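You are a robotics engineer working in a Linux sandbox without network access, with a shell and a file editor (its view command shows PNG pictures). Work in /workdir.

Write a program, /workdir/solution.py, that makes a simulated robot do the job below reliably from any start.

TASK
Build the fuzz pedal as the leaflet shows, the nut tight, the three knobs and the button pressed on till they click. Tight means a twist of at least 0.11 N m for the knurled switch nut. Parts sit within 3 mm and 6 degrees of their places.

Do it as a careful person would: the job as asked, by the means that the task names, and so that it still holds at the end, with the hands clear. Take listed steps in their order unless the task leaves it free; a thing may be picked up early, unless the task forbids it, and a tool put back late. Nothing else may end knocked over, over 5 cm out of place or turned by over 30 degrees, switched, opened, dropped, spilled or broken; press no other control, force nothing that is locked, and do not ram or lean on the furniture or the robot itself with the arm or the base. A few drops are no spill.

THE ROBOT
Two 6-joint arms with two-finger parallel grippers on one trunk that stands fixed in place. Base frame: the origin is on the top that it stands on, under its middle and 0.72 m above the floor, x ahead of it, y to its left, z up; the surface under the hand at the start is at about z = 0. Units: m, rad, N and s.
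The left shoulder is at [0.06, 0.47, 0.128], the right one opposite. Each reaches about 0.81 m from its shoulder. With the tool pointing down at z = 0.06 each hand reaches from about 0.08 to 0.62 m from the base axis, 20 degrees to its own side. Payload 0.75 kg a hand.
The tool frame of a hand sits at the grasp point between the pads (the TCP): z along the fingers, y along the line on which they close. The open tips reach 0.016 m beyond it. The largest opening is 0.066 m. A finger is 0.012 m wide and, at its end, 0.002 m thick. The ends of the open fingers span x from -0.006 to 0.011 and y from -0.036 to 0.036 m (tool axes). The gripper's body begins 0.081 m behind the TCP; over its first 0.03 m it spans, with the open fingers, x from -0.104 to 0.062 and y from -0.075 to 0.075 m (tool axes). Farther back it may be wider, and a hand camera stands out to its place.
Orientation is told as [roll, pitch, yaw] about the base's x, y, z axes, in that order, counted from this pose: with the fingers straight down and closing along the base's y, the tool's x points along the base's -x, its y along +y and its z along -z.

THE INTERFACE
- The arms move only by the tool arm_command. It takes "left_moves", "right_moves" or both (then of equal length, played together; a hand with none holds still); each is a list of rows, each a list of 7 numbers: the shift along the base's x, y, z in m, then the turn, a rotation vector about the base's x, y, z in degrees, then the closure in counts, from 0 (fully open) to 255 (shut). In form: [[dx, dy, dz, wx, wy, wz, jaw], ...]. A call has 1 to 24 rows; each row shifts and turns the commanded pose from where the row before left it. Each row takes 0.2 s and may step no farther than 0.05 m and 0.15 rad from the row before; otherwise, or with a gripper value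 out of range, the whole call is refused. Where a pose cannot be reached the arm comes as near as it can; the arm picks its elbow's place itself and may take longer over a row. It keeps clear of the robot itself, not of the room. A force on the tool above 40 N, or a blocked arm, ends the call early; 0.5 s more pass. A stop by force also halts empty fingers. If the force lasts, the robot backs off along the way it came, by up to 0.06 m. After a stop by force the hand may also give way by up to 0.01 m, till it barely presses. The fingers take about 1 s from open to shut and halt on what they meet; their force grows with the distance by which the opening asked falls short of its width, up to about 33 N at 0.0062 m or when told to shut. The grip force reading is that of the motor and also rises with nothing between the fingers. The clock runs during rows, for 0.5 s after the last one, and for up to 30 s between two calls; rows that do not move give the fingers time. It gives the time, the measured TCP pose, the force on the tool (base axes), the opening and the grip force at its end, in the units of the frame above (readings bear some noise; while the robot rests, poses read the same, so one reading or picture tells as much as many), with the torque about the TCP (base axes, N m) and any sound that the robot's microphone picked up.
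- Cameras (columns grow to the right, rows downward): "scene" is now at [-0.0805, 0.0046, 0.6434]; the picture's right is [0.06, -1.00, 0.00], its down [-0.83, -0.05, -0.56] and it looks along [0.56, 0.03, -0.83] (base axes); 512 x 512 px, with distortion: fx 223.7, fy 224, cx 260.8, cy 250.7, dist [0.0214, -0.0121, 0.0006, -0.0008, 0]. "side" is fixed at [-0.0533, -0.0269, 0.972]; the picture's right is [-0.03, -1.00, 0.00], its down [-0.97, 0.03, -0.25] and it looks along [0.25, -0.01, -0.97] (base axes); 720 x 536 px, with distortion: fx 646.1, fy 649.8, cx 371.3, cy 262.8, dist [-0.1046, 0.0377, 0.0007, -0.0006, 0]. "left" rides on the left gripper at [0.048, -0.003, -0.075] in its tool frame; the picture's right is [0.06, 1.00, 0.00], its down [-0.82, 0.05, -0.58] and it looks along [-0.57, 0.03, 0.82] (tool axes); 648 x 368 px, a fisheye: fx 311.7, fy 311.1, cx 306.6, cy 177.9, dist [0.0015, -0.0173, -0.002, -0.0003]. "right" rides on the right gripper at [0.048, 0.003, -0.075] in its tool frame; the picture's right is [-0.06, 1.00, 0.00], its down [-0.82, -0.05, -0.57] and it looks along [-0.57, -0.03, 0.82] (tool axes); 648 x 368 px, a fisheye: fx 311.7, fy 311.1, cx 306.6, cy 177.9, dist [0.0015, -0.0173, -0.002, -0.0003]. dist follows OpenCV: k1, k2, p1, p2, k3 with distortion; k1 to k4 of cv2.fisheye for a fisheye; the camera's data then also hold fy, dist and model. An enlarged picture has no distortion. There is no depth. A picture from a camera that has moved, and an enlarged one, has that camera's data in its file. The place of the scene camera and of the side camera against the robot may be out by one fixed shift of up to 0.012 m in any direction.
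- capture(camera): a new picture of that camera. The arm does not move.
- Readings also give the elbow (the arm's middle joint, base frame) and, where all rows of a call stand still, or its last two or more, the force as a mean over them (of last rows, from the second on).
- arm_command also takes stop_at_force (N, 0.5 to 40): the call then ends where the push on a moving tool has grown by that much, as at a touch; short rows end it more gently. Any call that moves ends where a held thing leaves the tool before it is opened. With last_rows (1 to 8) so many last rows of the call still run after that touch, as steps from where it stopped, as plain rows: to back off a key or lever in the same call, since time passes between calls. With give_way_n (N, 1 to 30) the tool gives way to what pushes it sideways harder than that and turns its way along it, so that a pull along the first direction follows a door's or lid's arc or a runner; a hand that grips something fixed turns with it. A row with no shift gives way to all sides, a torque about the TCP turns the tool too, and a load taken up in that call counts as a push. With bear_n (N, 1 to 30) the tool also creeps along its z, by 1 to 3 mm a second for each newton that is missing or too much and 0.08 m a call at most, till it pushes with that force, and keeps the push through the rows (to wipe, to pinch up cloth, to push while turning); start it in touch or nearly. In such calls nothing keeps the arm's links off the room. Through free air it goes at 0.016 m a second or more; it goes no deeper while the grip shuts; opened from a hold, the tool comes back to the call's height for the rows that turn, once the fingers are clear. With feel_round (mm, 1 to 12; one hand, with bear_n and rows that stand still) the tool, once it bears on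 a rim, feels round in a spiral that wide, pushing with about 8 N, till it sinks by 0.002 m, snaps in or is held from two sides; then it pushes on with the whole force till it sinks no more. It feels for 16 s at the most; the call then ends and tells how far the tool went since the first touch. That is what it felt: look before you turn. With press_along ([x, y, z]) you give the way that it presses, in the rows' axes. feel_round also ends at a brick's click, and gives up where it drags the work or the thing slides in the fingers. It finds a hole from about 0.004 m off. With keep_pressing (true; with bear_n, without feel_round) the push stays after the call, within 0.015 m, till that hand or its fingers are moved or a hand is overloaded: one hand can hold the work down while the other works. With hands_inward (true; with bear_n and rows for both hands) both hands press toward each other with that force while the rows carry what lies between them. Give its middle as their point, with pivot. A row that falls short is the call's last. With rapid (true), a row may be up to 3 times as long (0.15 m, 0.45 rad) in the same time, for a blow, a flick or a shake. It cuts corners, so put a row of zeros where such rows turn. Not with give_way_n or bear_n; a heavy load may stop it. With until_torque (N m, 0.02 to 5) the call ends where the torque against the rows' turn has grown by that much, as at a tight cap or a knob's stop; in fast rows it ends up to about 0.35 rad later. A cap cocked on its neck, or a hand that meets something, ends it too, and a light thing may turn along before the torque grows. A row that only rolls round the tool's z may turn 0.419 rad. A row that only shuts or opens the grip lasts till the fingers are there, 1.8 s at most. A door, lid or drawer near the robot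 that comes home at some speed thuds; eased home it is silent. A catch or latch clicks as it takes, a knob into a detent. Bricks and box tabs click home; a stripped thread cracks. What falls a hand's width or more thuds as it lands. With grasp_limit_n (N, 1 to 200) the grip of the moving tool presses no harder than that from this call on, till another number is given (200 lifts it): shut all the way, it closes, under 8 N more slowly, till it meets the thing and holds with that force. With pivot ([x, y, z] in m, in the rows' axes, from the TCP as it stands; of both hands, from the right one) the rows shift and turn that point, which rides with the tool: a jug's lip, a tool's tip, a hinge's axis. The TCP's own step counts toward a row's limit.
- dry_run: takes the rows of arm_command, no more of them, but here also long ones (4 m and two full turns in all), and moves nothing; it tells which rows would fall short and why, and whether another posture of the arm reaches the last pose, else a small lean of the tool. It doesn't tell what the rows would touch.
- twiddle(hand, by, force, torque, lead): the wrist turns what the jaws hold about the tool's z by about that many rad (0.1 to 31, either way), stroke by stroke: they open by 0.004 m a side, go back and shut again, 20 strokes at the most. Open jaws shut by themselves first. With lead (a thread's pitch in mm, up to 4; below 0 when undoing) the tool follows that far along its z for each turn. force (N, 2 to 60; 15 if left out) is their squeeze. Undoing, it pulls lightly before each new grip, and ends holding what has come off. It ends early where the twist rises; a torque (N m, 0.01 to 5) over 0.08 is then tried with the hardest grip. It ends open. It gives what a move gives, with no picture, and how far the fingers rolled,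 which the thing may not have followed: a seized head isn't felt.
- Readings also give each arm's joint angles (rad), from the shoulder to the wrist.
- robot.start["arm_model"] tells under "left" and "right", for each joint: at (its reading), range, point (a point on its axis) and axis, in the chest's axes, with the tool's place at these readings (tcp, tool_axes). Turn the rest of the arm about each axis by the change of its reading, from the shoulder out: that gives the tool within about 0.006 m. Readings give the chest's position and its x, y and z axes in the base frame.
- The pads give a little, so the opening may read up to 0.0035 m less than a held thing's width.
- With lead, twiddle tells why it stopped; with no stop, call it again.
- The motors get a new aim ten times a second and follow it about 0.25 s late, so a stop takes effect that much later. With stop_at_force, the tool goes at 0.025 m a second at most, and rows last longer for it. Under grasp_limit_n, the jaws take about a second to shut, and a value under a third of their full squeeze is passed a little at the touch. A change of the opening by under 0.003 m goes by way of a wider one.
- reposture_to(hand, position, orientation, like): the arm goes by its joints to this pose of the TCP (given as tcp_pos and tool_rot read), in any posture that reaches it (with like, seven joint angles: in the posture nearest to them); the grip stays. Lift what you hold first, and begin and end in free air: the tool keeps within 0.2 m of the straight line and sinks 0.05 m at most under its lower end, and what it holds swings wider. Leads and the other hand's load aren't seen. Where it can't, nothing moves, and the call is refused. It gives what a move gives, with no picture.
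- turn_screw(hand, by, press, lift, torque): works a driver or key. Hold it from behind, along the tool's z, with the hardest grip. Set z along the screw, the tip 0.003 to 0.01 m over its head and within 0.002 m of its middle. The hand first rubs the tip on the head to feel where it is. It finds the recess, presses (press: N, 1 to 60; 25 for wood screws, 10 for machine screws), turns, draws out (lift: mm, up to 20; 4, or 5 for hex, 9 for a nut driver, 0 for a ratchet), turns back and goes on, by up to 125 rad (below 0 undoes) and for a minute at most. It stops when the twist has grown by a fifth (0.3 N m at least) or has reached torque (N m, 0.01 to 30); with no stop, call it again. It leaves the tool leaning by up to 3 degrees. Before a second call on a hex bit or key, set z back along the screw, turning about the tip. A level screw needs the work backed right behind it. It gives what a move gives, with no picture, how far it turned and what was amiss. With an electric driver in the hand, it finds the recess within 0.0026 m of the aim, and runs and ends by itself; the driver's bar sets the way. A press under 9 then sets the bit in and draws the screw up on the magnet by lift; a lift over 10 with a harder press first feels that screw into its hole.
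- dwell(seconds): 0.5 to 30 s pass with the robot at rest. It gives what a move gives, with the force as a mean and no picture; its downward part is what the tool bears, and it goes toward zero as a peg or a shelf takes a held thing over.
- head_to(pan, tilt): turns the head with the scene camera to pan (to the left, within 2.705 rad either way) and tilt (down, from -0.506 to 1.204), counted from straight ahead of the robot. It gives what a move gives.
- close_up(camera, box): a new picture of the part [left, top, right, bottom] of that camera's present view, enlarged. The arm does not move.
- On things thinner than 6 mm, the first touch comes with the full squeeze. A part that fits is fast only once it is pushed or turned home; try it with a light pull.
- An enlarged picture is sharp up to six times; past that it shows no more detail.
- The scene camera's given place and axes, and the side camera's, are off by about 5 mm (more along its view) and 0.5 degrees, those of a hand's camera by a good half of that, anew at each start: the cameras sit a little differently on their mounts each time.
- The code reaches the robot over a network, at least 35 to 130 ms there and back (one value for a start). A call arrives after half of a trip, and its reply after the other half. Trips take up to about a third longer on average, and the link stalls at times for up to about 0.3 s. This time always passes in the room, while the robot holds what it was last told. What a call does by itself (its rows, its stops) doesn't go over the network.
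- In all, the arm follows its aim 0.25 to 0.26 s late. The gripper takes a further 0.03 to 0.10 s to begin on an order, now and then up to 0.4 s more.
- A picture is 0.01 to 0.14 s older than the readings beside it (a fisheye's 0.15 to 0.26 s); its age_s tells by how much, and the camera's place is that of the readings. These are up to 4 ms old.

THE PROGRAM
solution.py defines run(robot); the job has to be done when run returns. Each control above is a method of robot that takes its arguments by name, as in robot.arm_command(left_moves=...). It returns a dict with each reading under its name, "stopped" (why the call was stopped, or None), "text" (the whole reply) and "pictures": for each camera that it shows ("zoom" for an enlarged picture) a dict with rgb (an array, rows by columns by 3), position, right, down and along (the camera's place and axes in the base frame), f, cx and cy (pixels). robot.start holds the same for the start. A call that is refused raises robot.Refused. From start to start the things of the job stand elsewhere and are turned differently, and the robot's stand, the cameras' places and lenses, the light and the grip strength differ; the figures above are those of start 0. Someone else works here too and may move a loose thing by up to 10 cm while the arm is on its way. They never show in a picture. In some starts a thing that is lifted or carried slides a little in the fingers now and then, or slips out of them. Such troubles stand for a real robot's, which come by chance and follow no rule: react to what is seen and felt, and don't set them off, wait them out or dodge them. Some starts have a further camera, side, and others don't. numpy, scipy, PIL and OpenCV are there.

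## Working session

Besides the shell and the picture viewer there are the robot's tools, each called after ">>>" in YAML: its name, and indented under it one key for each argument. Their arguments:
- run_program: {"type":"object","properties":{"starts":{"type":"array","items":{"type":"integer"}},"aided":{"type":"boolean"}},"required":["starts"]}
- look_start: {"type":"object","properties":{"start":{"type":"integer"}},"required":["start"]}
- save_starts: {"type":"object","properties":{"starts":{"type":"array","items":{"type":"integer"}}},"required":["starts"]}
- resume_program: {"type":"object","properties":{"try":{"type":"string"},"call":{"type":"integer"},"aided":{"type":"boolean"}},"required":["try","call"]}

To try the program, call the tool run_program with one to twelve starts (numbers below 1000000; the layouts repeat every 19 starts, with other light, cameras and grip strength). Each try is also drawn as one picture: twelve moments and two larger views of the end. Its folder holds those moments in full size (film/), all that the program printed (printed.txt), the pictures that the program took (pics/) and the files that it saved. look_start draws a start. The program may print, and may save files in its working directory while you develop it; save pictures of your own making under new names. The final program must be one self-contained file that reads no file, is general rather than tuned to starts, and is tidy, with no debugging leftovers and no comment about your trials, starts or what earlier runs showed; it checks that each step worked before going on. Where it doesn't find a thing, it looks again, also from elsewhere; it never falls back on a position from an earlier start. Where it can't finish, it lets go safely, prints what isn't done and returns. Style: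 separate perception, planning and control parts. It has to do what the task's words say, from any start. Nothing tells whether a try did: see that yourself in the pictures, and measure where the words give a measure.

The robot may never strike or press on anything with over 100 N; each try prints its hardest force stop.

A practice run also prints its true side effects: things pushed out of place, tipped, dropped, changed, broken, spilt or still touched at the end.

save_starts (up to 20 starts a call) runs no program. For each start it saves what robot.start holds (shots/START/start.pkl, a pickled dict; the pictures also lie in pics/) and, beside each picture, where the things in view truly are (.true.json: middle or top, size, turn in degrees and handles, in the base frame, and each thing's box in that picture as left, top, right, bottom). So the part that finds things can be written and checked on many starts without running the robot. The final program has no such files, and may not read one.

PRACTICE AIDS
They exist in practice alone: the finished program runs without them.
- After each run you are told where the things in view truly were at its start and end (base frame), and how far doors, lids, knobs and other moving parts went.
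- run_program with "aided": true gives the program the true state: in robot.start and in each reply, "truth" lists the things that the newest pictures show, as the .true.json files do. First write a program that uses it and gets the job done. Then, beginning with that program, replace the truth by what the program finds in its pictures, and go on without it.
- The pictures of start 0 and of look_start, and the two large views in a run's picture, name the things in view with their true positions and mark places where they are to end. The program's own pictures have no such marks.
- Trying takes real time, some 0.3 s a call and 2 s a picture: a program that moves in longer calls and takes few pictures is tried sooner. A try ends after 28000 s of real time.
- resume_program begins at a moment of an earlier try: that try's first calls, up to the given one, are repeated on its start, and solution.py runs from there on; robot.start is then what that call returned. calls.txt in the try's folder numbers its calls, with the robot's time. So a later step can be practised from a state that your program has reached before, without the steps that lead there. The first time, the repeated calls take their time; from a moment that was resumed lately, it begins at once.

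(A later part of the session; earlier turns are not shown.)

```bash
cd /workdir && cat src/00_head.py src/10_geometry.py src/20_shape.py
```

```text
"""Assemble the fuzz pedal: battery, circuit board, shell, washer, nut, three knobs, button.

The file has four parts: geometry helpers, perception (part models, edge fitting, the search of
the table, the estimate of where everything truly is), planning (kinematics, clearance, choice
of grasps) and control (arm servo, picking, fitting, the job itself).
Poses are 4x4 matrices; lengths are in metres unless a name or docstring says millimetres.
"""
import copy
import functools
import itertools
from dataclasses import dataclass, field

import cv2
import numpy as np
from scipy.linalg import block_diag
from scipy.spatial import ConvexHull
from scipy.spatial.transform import Rotation

MM = 1e-3
DEG = np.pi / 180
EX, EY, EZ = np.eye(3)
HANDS = ("left", "right")


# ======================================================================================
# Geometry
# ======================================================================================

def rot(vector):
    return cv2.Rodrigues(np.asarray(vector, float))[0]


def rotvec(matrix):
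    return cv2.Rodrigues(np.array(matrix, float))[0][:, 0]


def pose(position=(0, 0, 0), rotation=np.eye(3)):
    out = np.eye(4)
    out[:3, :3], out[:3, 3] = rotation, position
    return out


def inverse(frame):
    return pose(-frame[:3, :3].T @ frame[:3, 3], frame[:3, :3].T)


def apply(frame, points):
    return np.asarray(points, float) @ frame[:3, :3].T + frame[:3, 3]


def nudged(frame, step):
    """The frame shifted by step[:3] and turned by step[3:], both in its own axes."""
    return frame @ pose(step[:3], rot(step[3:]))


def offset(frame, other):
    """The step that `nudged` needs to bring `frame` to `other`."""
    between = inverse(frame) @ other
    return np.r_[between[:3, 3], rotvec(between[:3, :3])]


def shifted(frame, shift):
    """The frame moved along the outer axes."""
    return pose(frame[:3, 3] + shift, frame[:3, :3])


def spun(frame, turns):
    """The frame turned about its own z by each of these angles (degrees)."""
    return [frame @ pose(rotation=rot(turn * DEG * EZ)) for turn in turns]


def blend(first, second, share):
    turn = rotvec(second[:3, :3] @ first[:3, :3].T)
    return pose(first[:3, 3] + share * (second[:3, 3] - first[:3, 3]), rot(share * turn) @ first[:3, :3])


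def skew(v):
    return np.array([[0, -v[2], v[1]], [v[2], 0, -v[0]], [-v[1], v[0], 0]])


def unit(vector):
    vector = np.asarray(vector, float)
    return vector / np.maximum(np.linalg.norm(vector, axis=-1, keepdims=True), 1e-12)


def wrap(angle):
    return (angle + np.pi) % (2 * np.pi) - np.pi


def yaw_of(frame):
    return np.arctan2(frame[1, 0] - frame[0, 1], frame[0, 0] + frame[1, 1])


def tilt_of(frame):
    return np.arccos(np.clip(frame[2, 2], -1, 1))


def levelled(frame):
    """The frame laid flat on the table."""
    return pose((*frame[:2, 3], 0), rot(yaw_of(frame) * EZ))


def spread(shift, turn):
    """Covariance of a step with these standard deviations (a number or three for each)."""
    return np.diag(np.r_[np.broadcast_to(shift, 3), np.broadcast_to(turn, 3)] ** 2)


def sliding(amount):
    """Covariance of a slide over a level surface by about this many millimetres and degrees."""
    return spread(np.array([amount, amount, 0]) * MM, np.array([0, 0, amount]) * DEG)


def carried_over(between):
    """Matrix that turns a small step of a frame into the step of `frame @ between`."""
    back = between[:3, :3].T
    return np.block([[back, -back @ skew(between[:3, 3])], [np.zeros((3, 3)), back]])


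# ======================================================================================
# Perception: models of the parts
# ======================================================================================

class Shape:
    """Edges and solids of a part, given in millimetres in the part's own frame.

    An edge between two faces counts fully where it is an outline, and by its `crease` factor
    where both faces are in sight, since faces of one colour may differ little.
    """

    def __init__(self, spacing):
        self.spacing = spacing
        self.samples = np.zeros((0, 14))    # point, tangent, two face normals, weight, crease factor
        self.hulls, self.cones, self.outlined = [], [], []
        self.pieces = []                    # for each solid, points that span it

    def _add(self, points, tangents, faces, weight, crease):
        if weight > 0:
            vectors = [np.broadcast_to(v, points.shape) for v in (points * MM, tangents, *faces)]
            self.samples = np.vstack([self.samples, np.c_[np.hstack(vectors), np.tile((weight, crease), (len(points), 1))]])

    def _shares(self, length):
        count = max(2, int(round(length / self.spacing)))
        return (np.arange(count) + 0.5) / count

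    def line(self, start, end, faces=(EZ, -EZ), weight=1.0, crease=1.0):
        start, way = np.array(start, float), np.subtract(end, start)
        self._add(start + self._shares(np.linalg.norm(way))[:, None] * way, unit(way), faces, weight, crease)

    def rectangle(self, x, y, z, weight=1.0, crease=1.0, face=None):
        """A printed rectangle or, with `face`, the rim of a box's top or bottom."""
        corners = [(x[0], y[0], z), (x[1], y[0], z), (x[1], y[1], z), (x[0], y[1], z)]
        for k, side in enumerate((-EX, -EY, EX, EY)):
            self.line(corners[k], corners[k - 1], (EZ, EZ) if face is None else (face, side), weight, crease)

    def ring(self, x, y, z, radius, weight=1.0, crease=1.0, faces=(EZ, EZ), slope=0.0):
        """A printed ring or a hole or, with one face only, the rim of a round solid."""
        angles = 2 * np.pi * self._shares(max(2 * np.pi * radius, 12 * self.spacing))
        out = np.c_[np.cos(angles), np.sin(angles), 0 * angles]
        self._add((x, y, z) + radius * out, np.cross(EZ, out), (*faces, out - slope * EZ)[:2], weight, crease)

    def bore(self, radius):
        """A hole in the middle of the underside."""
        self.ring(0, 0, 0, radius, faces=(-EZ, -EZ))

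    def hull(self, corners):
        """A convex solid that hides things but adds no edges."""
        corners = np.array(corners, float) * MM
        self.hulls.append(np.unique(ConvexHull(corners).equations.round(7), axis=0))
        self.pieces.append(corners)

    def box(self, x, y, z, top=1.0, side=1.0, foot=1.0, crease=0.4):
        self.hull(list(itertools.product(x, y, z)))
        self.rectangle(x, y, z[1], top, crease, EZ)
        self.rectangle(x, y, z[0], foot, crease, -EZ)
        for i, j in itertools.product((0, 1), repeat=2):
            self.line((x[i], y[j], z[0]), (x[i], y[j], z[1]), ((2 * i - 1) * EX, (2 * j - 1) * EY), side, crease)

    def cone(self, x, y, z, radius, top=1.0, side=1.0, foot=1.0, crease=0.4):
        """An upright cylinder or, with two radii, the stump of a cone."""
        radius = np.broadcast_to(radius, 2)
        solid = np.array([x, y, z[0], z[1], radius[0], radius[1]]) * MM
        slope = (radius[1] - radius[0]) / (z[1] - z[0])
        self.cones.append(solid)
        self.pieces.append(np.array([(x + r * np.cos(angle), y + r * np.sin(angle), h)
                                     for r, h in zip(radius, z) for angle in np.arange(12) * np.pi / 6]) * MM)
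        self.ring(x, y, z[0], radius[0], foot, crease, [-EZ], slope)
        self.ring(x, y, z[1], radius[1], top, crease, [EZ], slope)
        if side > 0:
            self.outlined.append((solid, self._shares(z[1] - z[0]), side))

    def edges(self, eye):
        """Points, tangents and weights of all edges, with the round solids' outlines for this eye."""
        sight = eye - self.samples[:, :3]
        facing = sum((sight * self.samples[:, k:k + 3]).sum(1) > 0 for k in (6, 9))
        weights = [self.samples[:, 12] * np.where(facing == 2, self.samples[:, 13], facing)]
        points, tangents = [self.samples[:, :3]], [self.samples[:, 3:6]]
        for (x, y, z0, z1, r0, r1), shares, weight in self.outlined:
            slope, away = (r1 - r0) / (z1 - z0), np.hypot(eye[0] - x, eye[1] - y)
            cosine = (r0 + slope * (eye[2] - z0)) / max(away, 1e-9)
            if abs(cosine) < 0.95:
                for sign in (-1, 1):
                    angle = np.arctan2(eye[1] - y, eye[0] - x) + sign * np.arccos(cosine)
                    out = np.array([np.cos(angle), np.sin(angle), 0])
                    way = (r1 - r0) * out + (z1 - z0) * EZ
                    points.append(np.array([x, y, z0]) + r0 * out + shares[:, None] * way)
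                    tangents.append(np.tile(unit(way), (len(shares), 1)))
                    weights.append(np.full(len(shares), weight))
        return np.vstack(points), np.vstack(tangents), np.concatenate(weights)

    def hides(self, points, eye, margin):
        """Which points the solids, grown by the margin, hide from the eye."""
        rays = eye - points
        rays = np.where(np.abs(rays) < 1e-9, 1e-9, rays)
        hidden = np.zeros(len(points), bool)
        for planes in self.hulls:
            rate = rays @ planes[:, :3].T
            crossing = (margin - planes[:, 3] - points @ planes[:, :3].T) / np.where(rate == 0, 1e-12, rate)
            hidden |= np.where(rate < 0, crossing, 0).max(1) < np.where(rate >= 0, crossing, 1).min(1).clip(max=1)
        flat = (rays[:, :2] ** 2).sum(1)
        for x, y, z0, z1, r0, r1 in self.cones:
            near, far = (z0 - margin - points[:, 2]) / rays[:, 2], (z1 + margin - points[:, 2]) / rays[:, 2]
            enter, leave = np.maximum(np.minimum(near, far), 0), np.minimum(np.maximum(near, far), 1)
            start = points[:, :2] - (x, y)
            closest = np.clip(-(start * rays[:, :2]).sum(1) / flat, enter, leave)
            for at in (closest, enter, leave):
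                radius = r0 + (r1 - r0) * (points[:, 2] + at * rays[:, 2] - z0) / (z1 - z0) + margin
                hidden |= (enter < leave) & (np.linalg.norm(start + at[:, None] * rays[:, :2], axis=1) < radius)
        return hidden

    def distance(self, points):
        """How far each point lies outside the solids; near a corner the figure is a little low."""
        gaps = [(points @ planes[:, :3].T + planes[:, 3]).max(1) for planes in self.hulls]
        for x, y, z0, z1, r0, r1 in self.cones:
            aside = np.hypot(points[:, 0] - x, points[:, 1] - y) - max(r0, r1)
            gaps.append(np.maximum(aside, np.maximum(z0 - points[:, 2], points[:, 2] - z1)))
        return np.min(gaps, 0)

    def bounds(self):
        points = np.vstack(self.pieces)
        return points.min(0), points.max(0)

    def corners(self):
        return np.array(list(itertools.product(*zip(*self.bounds()))))

    def middle(self):
        return np.mean(self.bounds(), 0)
```

```bash
cd /workdir && cat src/25_parts.py
```

```text
# Part frames have their origin in the middle of the underside, with z up. The base's switch is at
# its -y end; the battery's terminals face its +x; a knob's pointer lies along its +y.
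SWITCH = (0, -39)
SHAFTS = {"red": (-16, 40), "cream": (16, 40), "blue": (0, 16)}


def base_shape():
    shape = Shape(2.0)
    shape.box((-28.6, 28.6), (-55.6, 55.6), (0, 3.9), side=0, foot=0.4)
    for y in (-25, 5):
        shape.box((-19.9, 19.9), (y - 0.72, y + 0.72), (3.9, 7.7), crease=0)
    for sign in (-1, 1):
        shape.box((sign * 25.7 - 0.72, sign * 25.7 + 0.72), (-17.9, -2.1), (3.9, 7.7), crease=0)
        shape.cone(sign * 19, 14, (3.9, 9.9), 3.9)
        shape.cone(sign * 19, 14, (9.9, 16), 2, top=0, foot=0)
        shape.cone(sign * 19, 14, (16, 20), (2, 0.7), top=0, foot=0)
    shape.box((-19.9, 19.9), (44.3, 49.2), (3.9, 9.9), top=0.6, side=0.6, foot=0.6)
    shape.box((-8.8, 8.8), (SWITCH[1] - 8.8, SWITCH[1] + 8.8), (3.9, 30), crease=0.2)
    return switch_shape(shape)


def switch_shape(shape):
    """Adds the switch's threaded bush and its plunger."""
    shape.cone(*SWITCH, (30, 43.5), 5.8, top=0.5, foot=0)
    shape.cone(*SWITCH, (43.5, 55.2), 4, foot=0, crease=0)
    shape.cone(*SWITCH, (55.2, 58), (4, 1.5), top=0, side=0.5, foot=0)
    return shape


def battery_shape():
    shape = Shape(1.3)
    shape.box((-22.8, 22.8), (-12.62, 12.62), (0.35, 16.6), crease=0.1)
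    shape.rectangle((9.4, 21.3), (-11.2, 11.2), 17.3)
    return shape


def board_shape():
    shape = Shape(1.3)
    shape.box((-24.4, 24.4), (-21.9, 21.9), (0.1, 1.5), side=0, crease=0.1)
    for sign in (-1, 1):
        shape.ring(sign * 19, -16, 1.5, 2.58)
    for x, y in SHAFTS.values():
        shape.cone(x, y - 30, (1.5, 20.05), 7.8, crease=0.2)
        shape.cone(x, y - 30, (20.05, 31.7), 3, top=0.7, foot=0.5, crease=0)
        shape.cone(x, y - 30, (31.7, 33.8), (3, 1.05), top=0.5, side=0.5, foot=0, crease=0)
    return shape


def shell_shape():
    shape = Shape(2.0)
    shape.box((-29, 29), (-56, 56), (0, 29), crease=0.6)
    shape.ring(*SWITCH, 29, 6.53)
    for x, y in SHAFTS.values():
        shape.ring(x, y, 29, 3.97)
    return shape


def ring_shape(outer, inner, height):
    shape = Shape(0.8)
    shape.cone(0, 0, (0, height), outer, crease=0.7)
    shape.ring(0, 0, height, inner)
    shape.bore(inner)
    return shape


def button_shape():
    shape = Shape(0.8)
    shape.cone(0, 0, (0, 10.8), 12)
    shape.ring(0, 0, 8, 12, weight=0.2, faces=[-EZ])
    shape.bore(4.3)
    return shape


def knob_shape(pointer=True):
    shape = Shape(0.8)
    shape.cone(0, 0, (0, 14.4), 8.45, crease=0.2)
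    shape.cone(0, 0, (14.4, 16), (8.45, 7), foot=0, crease=0.2)
    shape.ring(0, 0, 10.1, 8.45, weight=0.2, faces=[-EZ])
    shape.bore(3.3)
    if pointer:
        shape.rectangle((-0.82, 0.82), (0, 7), 16.2, weight=2)
    return shape


FULL_OPENING = 66.0                     # mm
PADS = np.array([2.4, 0, 11]) * MM      # the middle of the pads in the tool frame


@functools.lru_cache(maxsize=64)
def finger_shape(opening):
    """Both fingers in the tool frame, at an opening in millimetres, as the hand's camera sees them."""
    shape = Shape(1.0)
    for sign in (-1, 1):
        inner, outer = sign * opening / 2, sign * (opening / 2 + 1.46)
        shape.line((7.45, inner, 16), (-2.65, inner, 16), weight=3)
        shape.line((7.45, inner, 16), (7.45, outer, 16), weight=3)
        shape.line((-2.65, inner, 16), (-13.15, inner + sign * 2.91, -14))
        shape.line((7.45, outer, 16), (14.4, outer + sign * 10.44, -14))
        shape.hull([(2.4 + x * half, y, z) for x in (-1, 1) for half, y, z in (
            (4.8, inner + sign * 0.3, 15.7), (4.8, outer - sign * 0.3, 15.7),
            (25, inner + sign * 6.2, -44), (17, outer + sign * 20, -44))])
    return shape


def tray_shape(length, width):
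    shape = Shape(4.0)
    shape.box((-length / 2, length / 2), (-width / 2, width / 2), (0, 8), side=0, foot=0.5)
    return shape


def solid(x, y, z):
    shape = Shape(10.0)
    shape.hull(list(itertools.product(x, y, z)))
    return shape


def pillar(*steps):
    """Upright cylinders on one axis, each given as (radius, foot, top)."""
    shape = Shape(3.0)
    for radius, foot, top in steps:
        shape.cone(0, 0, (foot, top), radius)
    return shape


def microphone_shape():
    shape = pillar((23, 225, 280), (21, 280, 340), (26, 340, 356), (5, 356, 400))
    for height in (238, 252, 266):
        shape.ring(0, 0, height, 23, faces=[-EZ])
    return shape


def leaflet_shape():
    """The row of leaflets; the origin lies on their front foot line, and they lean back along x."""
    shape = Shape(10.0)
    shape.hull([(x, y, z) for y in (-900, 900) for x, z in ((0, 0), (200, 0), (200, 270), (95, 270))])
    return shape


@dataclass
class Grip:
    centre: tuple               # where the middle of the pads goes (mm)
    width: float                # of the part between the pads (mm)
    turns: tuple = tuple(range(0, 360, 15))     # of the closing line from the part's y (degrees)
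    cost: float = 0.0           # how much less good it is than the best grip


@dataclass
class Part:
    label: str
    shape: Shape
    grips: list
    seat: tuple = (0, 0, 0)     # its place on the base (mm)
    entries: tuple = ()         # how far above its seat it meets each thing that guides it (mm)
    round: bool = False         # whether every turn about its axis looks and fits the same
    drop: float = 0.0           # how far above its seat it is let go (mm)


def knob_part(colour):
    return Part(colour + " knob", knob_shape(), [Grip((0, 0, 9.5), 17)], (*SHAFTS[colour], 34), (10,))


PARTS = {
    "base": Part("base", base_shape(), [Grip((*SWITCH, 21), 17.6, (0, 180))]),
    "battery": Part("battery", battery_shape(), [Grip((1, 0, 12), 48, (90, 270)), Grip((0, 0, 11), 26, (0, 180), 1)],
                    (-1, -10, 4), (4,)),
    "board": Part("circuit board", board_shape(), [Grip((0, 10, 13), 47.6, (90, 270)), Grip((0, -15, 15), 16, (90, 270), 3)],
                  (0, 30, 10), (10,)),
    "shell": Part("shell", shell_shape(), [Grip((0, -28, 19), 58, (90, 270)), Grip((0, 0, 19), 58, (90, 270), 2),
                                           Grip((0, 28, 19), 58, (90, 270), 4)],
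                  (0, 0, 4), (27, 14.5)),
    "washer": Part("washer", ring_shape(10.45, 6.5, 2.5), [Grip((0, 0, 2), 21), Grip((0, 0, 4.2), 21, cost=2)],
                   (*SWITCH, 33), (25,), True, 13),
    "nut": Part("nut", ring_shape(10.5, 6.4, 8), [Grip((0, 0, 6.5), 21)], (*SWITCH, 35.5), (22.5,), True, 10),
    "red": knob_part("red"),
    "cream": knob_part("cream"),
    "blue": knob_part("blue"),
    "button": Part("button", button_shape(), [Grip((0, 0, 7), 24)], (*SWITCH, 50), (8,), True),
}
RINGS = ("washer", "nut")
CLICKING = (*SHAFTS, "button")
PLAIN_KNOB = knob_shape(pointer=False)


def plain_shape(name):
    """A part's shape without what would tell how a knob is turned."""
    return PLAIN_KNOB if name in SHAFTS else PARTS[name].shape


def seat_of(name):
    return pose(np.array(PARTS[name].seat) * MM)


def resting(name, roll):
    """A part's pose on a level floor, with its middle over the origin, rolled over by so many degrees."""
    shape = PARTS[name].shape
    frame = pose(rotation=rot(roll * DEG * (EY if name == "shell" else EX)))
    return shifted(frame, -np.r_[apply(frame, shape.middle())[:2], apply(frame, shape.corners())[:, 2].min()])
```

```bash
cd /workdir && cat src/30_fit.py src/35_belief.py
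```

```text
# ======================================================================================
# Perception: fitting a model's edges to a picture
# ======================================================================================

class View:
    """An enlarged (pinhole) picture with its brightness and colour gradients at several scales."""

    CHANNELS = np.array([[0.33, 0.45, 0.22], [0.9, -0.9, 0.0], [0.35, 0.35, -0.7]], np.float32)

    def __init__(self, picture):
        self.rgb = picture["rgb"]
        self.f, self.centre = float(picture["f"]), np.array([picture["cx"], picture["cy"]], float)
        self.size = np.array(self.rgb.shape[1::-1])
        self.frame = camera_frame(picture)
        self._levels = {}

    def project(self, points):
        return self.centre + self.f * points[:, :2] / np.maximum(points[:, 2:], 1e-4)

    def ray(self, pixels):
        pixels = np.atleast_2d(pixels)
        return np.c_[(pixels - self.centre) / self.f, np.ones(len(pixels))]

    def level(self, level):
        """Gradients along x and y and the local brightness of the picture halved `level` times."""
        if level not in self._levels:
            image = cv2.transform(self.rgb.astype(np.float32), self.CHANNELS)
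            for _ in range(level):
                image = cv2.pyrDown(image)
            image = cv2.GaussianBlur(image, (0, 0), 0.7)
            slopes = [cv2.Sobel(image, cv2.CV_32F, dx, 1 - dx, scale=0.125) for dx in (1, 0)]
            self._levels[level] = (*slopes, cv2.GaussianBlur(image[..., 0], (0, 0), 2.0) + 12)
        return self._levels[level]

    def oriented(self, level):
        """Edge strength for each of eight directions of the edge's normal, slightly widened."""
        if ("oriented", level) not in self._levels:
            gx, gy, light = self.level(level)
            xx, yy, xy = (gx * gx).sum(2), (gy * gy).sum(2), (gx * gy).sum(2)
            maps = []
            for angle in np.arange(8) * np.pi / 8:
                cos, sin = np.float32(np.cos(angle)), np.float32(np.sin(angle))
                across = cos * cos * xx + 2 * cos * sin * xy + sin * sin * yy
                power = np.maximum(across - 3 * (xx + yy - across), 0) / light ** 2
                strength = power / (power + np.float32(0.045 ** 2))
                maps.append(cv2.GaussianBlur(strength, (0, 0), 0.8) - 0.6 * cv2.blur(strength, (9, 9)))
            self._levels["oriented", level] = maps
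        return self._levels["oriented", level]


def camera_frame(picture):
    left, _, right = np.linalg.svd(np.array([picture["right"], picture["down"], picture["along"]], float).T)
    return pose(picture["position"], left @ right)


def visible_edges(view, shape, seen, blockers):
    """Pixels, normals, weights and pose derivatives of the edges in sight.

    `seen` is the part's pose in the camera frame; `blockers` lists (shape, pose in the camera
    frame, margin) of whatever may stand in front of it.
    """
    eye = inverse(seen)[:3, 3]
    points, tangents, weights = shape.edges(eye)
    in_camera = apply(seen, points)
    pixels = view.project(in_camera)
    keep = (weights > 0) & (in_camera[:, 2] > 0.02) & np.all((pixels > 4) & (pixels < view.size - 5), 1)
    keep[keep] = ~shape.hides(points[keep], eye, -0.12 * MM)
    for other, frame, margin in blockers:
        back = inverse(frame)
        keep[keep] = ~other.hides(apply(back, in_camera[keep]), back[:3, 3], margin)
    points, in_camera, pixels = points[keep], in_camera[keep], pixels[keep]
    along = (view.project(in_camera + 1e-4 * tangents[keep] @ seen[:3, :3].T) - pixels) * in_camera[:, 2:] / view.f / 1e-4
    normals = unit(np.c_[-along[:, 1], along[:, 0]])
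    depth = in_camera[:, 2:]
    by_shift = view.f / depth * np.c_[normals, -(normals * in_camera[:, :2]).sum(1) / depth[:, 0]] @ seen[:3, :3]
    weights = weights[keep] * np.clip(np.linalg.norm(along, axis=1), 0, 1)
    return pixels, normals, weights, np.c_[by_shift, np.cross(points, by_shift)]


def edge_peaks(view, level, pixels, normals, reach):
    """Offsets (in full-size pixels) and strengths of the edges found along each normal."""
    scale = 2 ** level
    steps = np.arange(-reach - 1, reach + 2, dtype=np.float32)
    tangents = np.c_[normals[:, 1], -normals[:, 0]]
    grid = (pixels[:, None, None] / scale + steps[None, :, None, None] * normals[:, None, None]
            + np.array([-2.0, 0, 2.0])[None, None, :, None] * tangents[:, None, None])
    grid = grid.reshape(len(pixels), -1, 2).astype(np.float32)
    gx, gy, light = (cv2.remap(image, grid, None, cv2.INTER_LINEAR, borderMode=cv2.BORDER_REPLICATE)
                     .reshape(len(pixels), len(steps), 3, -1).mean(2) for image in view.level(level))
    nx, ny = normals[:, 0, None, None], normals[:, 1, None, None]
    across, along = ((gx * nx + gy * ny) ** 2).sum(2), ((gx * ny - gy * nx) ** 2).sum(2)
    size = np.sqrt(across)
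    before, here, after = size[:, :-2], size[:, 1:-1], size[:, 2:]
    around = np.minimum(np.roll(size, 3, 1), np.roll(size, -3, 1))[:, 1:-1]
    power = np.maximum((here - 0.7 * np.minimum(around, here)) ** 2 - 4 * along[:, 1:-1], 0)
    strength = ((here >= before) & (here > after)) * np.sqrt(power) / light[:, 1:-1, 0]
    offsets = steps[1:-1] + np.clip(0.5 * (before - after) / np.minimum(before - 2 * here + after, -1e-6), -0.5, 0.5)
    return offsets * scale, strength


@dataclass
class Fit:
    seen: np.ndarray            # the part's pose in the camera frame
    information: np.ndarray     # what the picture alone says about a step of that pose
    score: float                # share of the expected edges that were found
    support: float              # weight of the edges found


def match_edges(offsets, strength, predicted, width):
    """Where each sample's edge most likely lies, how sure that is, and how well it is met."""
    near = np.exp(-0.5 * ((offsets - predicted[:, None]) / width) ** 2)
    power = strength ** 2
    votes = near * power / (power + 0.08 ** 2)
    total = votes.sum(1) + 1e-9
    return (votes * offsets).sum(1) / total, total / (total + 0.1), (near * power / (power + 0.03 ** 2)).max(1)


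def refine(view, shape, seen, prior, covariance, blockers=(), levels=(2, 1, 0, 0)):
    """Pull the pose onto the picture's edges, from coarse to fine, held near the prior pose."""
    stiffness = np.linalg.inv(covariance)
    fit = Fit(seen, np.zeros((6, 6)), 0.0, 0.0)
    for level in levels:
        pixels, normals, weights, slopes = visible_edges(view, shape, fit.seen, blockers)
        if len(pixels) < 12:
            return Fit(fit.seen, np.zeros((6, 6)), 0.0, 0.0)
        offsets, strength = edge_peaks(view, level, pixels, normals, 7)
        error, step = offset(prior, fit.seen), np.zeros(6)
        noise = np.hypot(0.5 * 2 ** level, 0.06 * MM * view.f / np.linalg.norm(fit.seen[:3, 3]))
        worth = weights * min(1.0, 40 / weights.sum()) / noise ** 2
        for width in np.array([2.6, 2.6, 1.9, 1.9, 1.4, 1.4, 1.1, 1.1]) * 2 ** level:
            target, sure, _ = match_edges(offsets, strength, slopes @ step, width)
            information = slopes.T @ (slopes * (sure * worth)[:, None])
            step = np.linalg.solve(information + stiffness, slopes.T @ (sure * worth * target) - stiffness @ error)
        found = match_edges(offsets, strength, slopes @ step, 1.3 * 2 ** level)[2] @ weights
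        fit = Fit(nudged(fit.seen, step), information, found / weights.sum(), found)
    return fit


def slide(view, shape, seen, radius, level, blockers=()):
    """The best shift of the model across the picture within `radius` pixels: (score, shifted pose)."""
    pixels, normals, weights, _ = visible_edges(view, shape, seen, blockers)
    if len(pixels) < 12:
        return -1.0, seen
    every = max(1, len(pixels) // 140)
    pixels, normals, weights = pixels[::every], normals[::every], weights[::every]
    scale = 2 ** level
    reach = int(np.ceil(radius / scale))
    maps = view.oriented(level)
    height, width = maps[0].shape
    bins = np.round(np.arctan2(normals[:, 1], normals[:, 0]) / (np.pi / 8)).astype(int) % 8
    total = np.zeros((2 * reach + 1, 2 * reach + 1), np.float32)
    for (u, v), direction, weight in zip(np.round(pixels / scale).astype(int) - reach, bins, weights.astype(np.float32)):
        u0, v0, u1, v1 = max(u, 0), max(v, 0), min(u + 2 * reach + 1, width), min(v + 2 * reach + 1, height)
        total[v0 - v:v1 - v, u0 - u:u1 - u] += weight * maps[direction][v0:v1, u0:u1]
    row, column = np.unravel_index(np.argmax(total), total.shape)
    middle = pixels.mean(0)
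    old, new = unit(view.ray([middle, middle + scale * np.array([column - reach, row - reach])]))
    return total[row, column] / (weights.sum() + 3), pose(rotation=rot(np.cross(old, new))) @ seen


def guesses(view, shape, prior, covariance, blockers, level):
    """Poses round the prior that differ in the model's size and turn, spaced to suit the level."""
    _, normals, weights, slopes = visible_edges(view, shape, prior, blockers)
    if len(weights) < 12:
        return [prior]
    root = np.linalg.cholesky(covariance)
    scale = np.sqrt(weights / weights.sum())[:, None]
    moves = scale * slopes @ root
    moves -= scale * normals @ np.linalg.lstsq(scale * normals, moves, rcond=None)[0]
    _, sizes, ways = np.linalg.svd(moves, full_matrices=False)
    spacing = 1.5 * 2 ** level
    while np.prod(2 * (counts := np.floor(2.5 * sizes / spacing + 0.3).astype(int)) + 1) > 80:
        spacing *= 1.15
    steps = [np.array(index) * spacing / np.maximum(sizes, 1e-6)
             for index in itertools.product(*(range(-n, n + 1) for n in counts))]
    return [nudged(prior, root @ ways.T @ step) for step in steps if step @ step < 12]


def level_for(shape, per_metre):
    """How often a picture may be halved for a search while the part stays recognisable."""
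    return int(np.clip(np.log2(np.ptp(shape.corners(), axis=0).max() * per_metre / 45), 0, 2))


def locate(view, shape, priors, covariance, blockers=(), keep=3):
    """Search the picture round each prior pose and return the fit that explains it best."""
    middle = shape.middle()
    per_metre = view.f / max(np.linalg.norm(apply(priors[0], middle)), 0.03)
    to_middle = carried_over(pose(middle))[:3]
    across = priors[0][:3, :3] @ to_middle
    across -= np.outer(unit(apply(priors[0], middle)), unit(apply(priors[0], middle)) @ across)
    radius = 3 * np.sqrt(np.linalg.eigvalsh(across @ covariance @ across.T)[-1]) * per_metre + 8
    level = level_for(shape, per_metre)
    tried = [(*slide(view, shape, guess, radius, level, blockers), prior)
             for prior in priors for guess in guesses(view, shape, prior, covariance, blockers, level)]
    tried.sort(key=lambda entry: -entry[0])
    levels = (*range(level, 0, -1), 0, 0)
    stiffness = np.linalg.inv(covariance)
    fits = []
    for _, start, prior in tried[:keep]:
        fit = refine(view, shape, start, prior, covariance, blockers, (level, *levels))
        error = offset(prior, fit.seen)
        fits.append((fit.support / (fit.support / max(fit.score, 1e-6) + 8) - 0.002 * error @ stiffness @ error, fit))
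    return max(fits, key=lambda entry: entry[0])[1]


def best_of(view, shape, candidates, reach, covariance, blockers=()):
    """The best fit among many candidate poses, each of which may lie `reach` off across the picture."""
    per_metre = view.f / np.linalg.norm(candidates[0][:3, 3])
    slid = [slide(view, shape, seen, reach * per_metre, level_for(shape, per_metre), blockers) for seen in candidates]
    slid.sort(key=lambda entry: -entry[0])
    return max((locate(view, shape, [seen], covariance, blockers, keep=2) for _, seen in slid[:6]), key=lambda fit: fit.score)


def colours_at(view, seen, points):
    """The picture's colours at points of a part's frame, given as an array of rows by columns by 3."""
    pixels = view.project(apply(seen, points.reshape(-1, 3))).reshape(*points.shape[:2], 2).astype(np.float32)
    return cv2.remap(view.rgb.astype(np.float32), pixels, None, cv2.INTER_LINEAR, borderMode=cv2.BORDER_REPLICATE)


def pointer_turn(view, seen):
    """By how much a knob's pointer is turned from the y of the fitted pose, and how clearly it shows."""
    turns, radii = np.arange(180) * 2 * DEG, np.linspace(2.5, 6, 8) * MM
    points = np.dstack([-np.outer(radii, np.sin(turns)), np.outer(radii, np.cos(turns)), np.full((8, 180), 16.1 * MM)])
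    light = np.log(colours_at(view, seen, points) + 10)
    beside = np.roll(light, 15, 1), np.roll(light, -15, 1)
    stripe = np.median(np.minimum(*(np.linalg.norm(light - side, axis=2) for side in beside)), 0)
    stripe = np.convolve(np.tile(stripe, 3), np.ones(7) / 7, "same")[180:360]
    near = np.abs(wrap(turns - turns[np.argmax(stripe)])) < 25 * DEG
    return np.angle((stripe[near] ** 2 * np.exp(1j * turns[near])).sum()), stripe.max() - stripe[~near].max()


# ======================================================================================
# Perception: one joint estimate of where hands, cameras and things truly are
# ======================================================================================

class Belief:
    """A Kalman filter over a tree of frames whose root, None, is the robot's base frame.

    A hand hangs on its arm's read joint angles plus two unknown errors for each joint: a lasting
    bias, and a play that changes whenever the joint turns.
    """

    BIAS = np.array([15, 20, 20, 40, 40, 40]) * 1e-3
    PLAY = np.array([1.2, 1.5, 2.0, 4.0, 4.0, 4.0]) * 1e-3

    def __init__(self):
        self.parent, self.local, self.block = {}, {}, {}
        self.shapes, self.chains, self.angles = {}, {}, {}
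        self.covariance = np.zeros((0, 0))

    def add_arm(self, hand, chain, angles):
        self.chains[hand], self.angles[hand] = chain, angles
        self.place(hand + " bias", None, np.zeros(6), np.diag(self.BIAS ** 2))
        self.place(hand + " play", None, np.zeros(6), np.diag(self.PLAY ** 2))
        self.place(hand, None, pose(), spread(0.5 * MM, 0.15 * DEG))

    def place(self, name, parent, local, covariance):
        """Set a frame anew, forgetting what was known of it."""
        if name not in self.block:
            self.block[name] = slice(len(self.covariance), len(self.covariance) + 6)
            self.covariance = block_diag(self.covariance, covariance)
        block = self.block[name]
        self.covariance[block, :] = self.covariance[:, block] = 0
        self.covariance[block, block] = covariance
        self.parent[name], self.local[name] = parent, local

    def loosen(self, name, covariance):
        self.covariance[self.block[name], self.block[name]] += covariance

    def attach(self, name, parent):
        """Let a frame ride on another one from now on."""
        local, slopes = self._between(parent, name)
        change = np.eye(len(self.covariance))
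        change[self.block[name]] = slopes
        self.covariance = change @ self.covariance @ change.T
        self.parent[name], self.local[name] = parent, local

    def restate(self, name, change):
        """Replace a frame by one that is fixed to it, as when a part turns out to lie the other way round."""
        block, slopes = self.block[name], carried_over(change)
        self.local[name] = self.local[name] @ change
        self.covariance[block, :] = slopes @ self.covariance[block, :]
        self.covariance[:, block] = self.covariance[:, block] @ slopes.T

    def riders(self, name):
        """The things that ride on a frame."""
        return [other for other in self.shapes if self.parent[other] == name]

    def arm_moved(self, hand, angles):
        kept = np.exp(-np.abs(angles - self.angles[hand]) / 0.04 - 0.02)
        block = self.block[hand + " play"]
        self.covariance[block, :] *= kept[:, None]
        self.covariance[:, block] *= kept
        self.covariance[block, block] += np.diag((1 - kept ** 2) * self.PLAY ** 2)
        self.local[hand + " play"] *= kept
        self.angles[hand] = angles

    def true_chain(self, hand):
        """The arm's kinematics from read joint angles to where the fingers truly are."""
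        chain = copy.copy(self.chains[hand])
        chain.zero = chain.zero - self.local[hand + " bias"] - self.local[hand + " play"]
        chain.tool = chain.tool @ self.local[hand]
        return chain

    def _frame(self, name):
        slopes = np.zeros((6, len(self.covariance)))
        if name is None:
            return pose(), slopes
        if name in self.chains:
            frame, by_joint = self.true_chain(name).jacobian(self.angles[name])
            slopes[:, self.block[name + " bias"]] = slopes[:, self.block[name + " play"]] = by_joint
        else:
            above, slopes = self._frame(self.parent[name])
            frame, slopes = above @ self.local[name], carried_over(self.local[name]) @ slopes
        slopes[:, self.block[name]] += np.eye(6)
        return frame, slopes

    def _between(self, outer, name):
        (first, first_slopes), (second, second_slopes) = self._frame(outer), self._frame(name)
        between = inverse(first) @ second
        return between, second_slopes - carried_over(between) @ first_slopes

    def pose(self, name, outer=None):
        return self._between(outer, name)[0]

    def doubt(self, name, outer=None):
        slopes = self._between(outer, name)[1]
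        return slopes @ self.covariance @ slopes.T

    def observe(self, name, outer, measured, information):
        """Take in a measurement of one frame's pose in another; it may leave directions open."""
        start, change = dict(self.local), np.zeros(len(self.covariance))
        for _ in range(3):
            between, slopes = self._between(outer, name)
            reach = self.covariance @ slopes.T
            gain = reach @ np.linalg.solve(np.eye(6) + information @ slopes @ reach, information)
            change = gain @ (offset(between, measured) + slopes @ change)
            for key, block in self.block.items():
                self.local[key] = start[key] + change[block] if start[key].ndim == 1 else nudged(start[key], change[block])
        self.covariance -= gain @ reach.T
        self.covariance = (self.covariance + self.covariance.T) / 2
```

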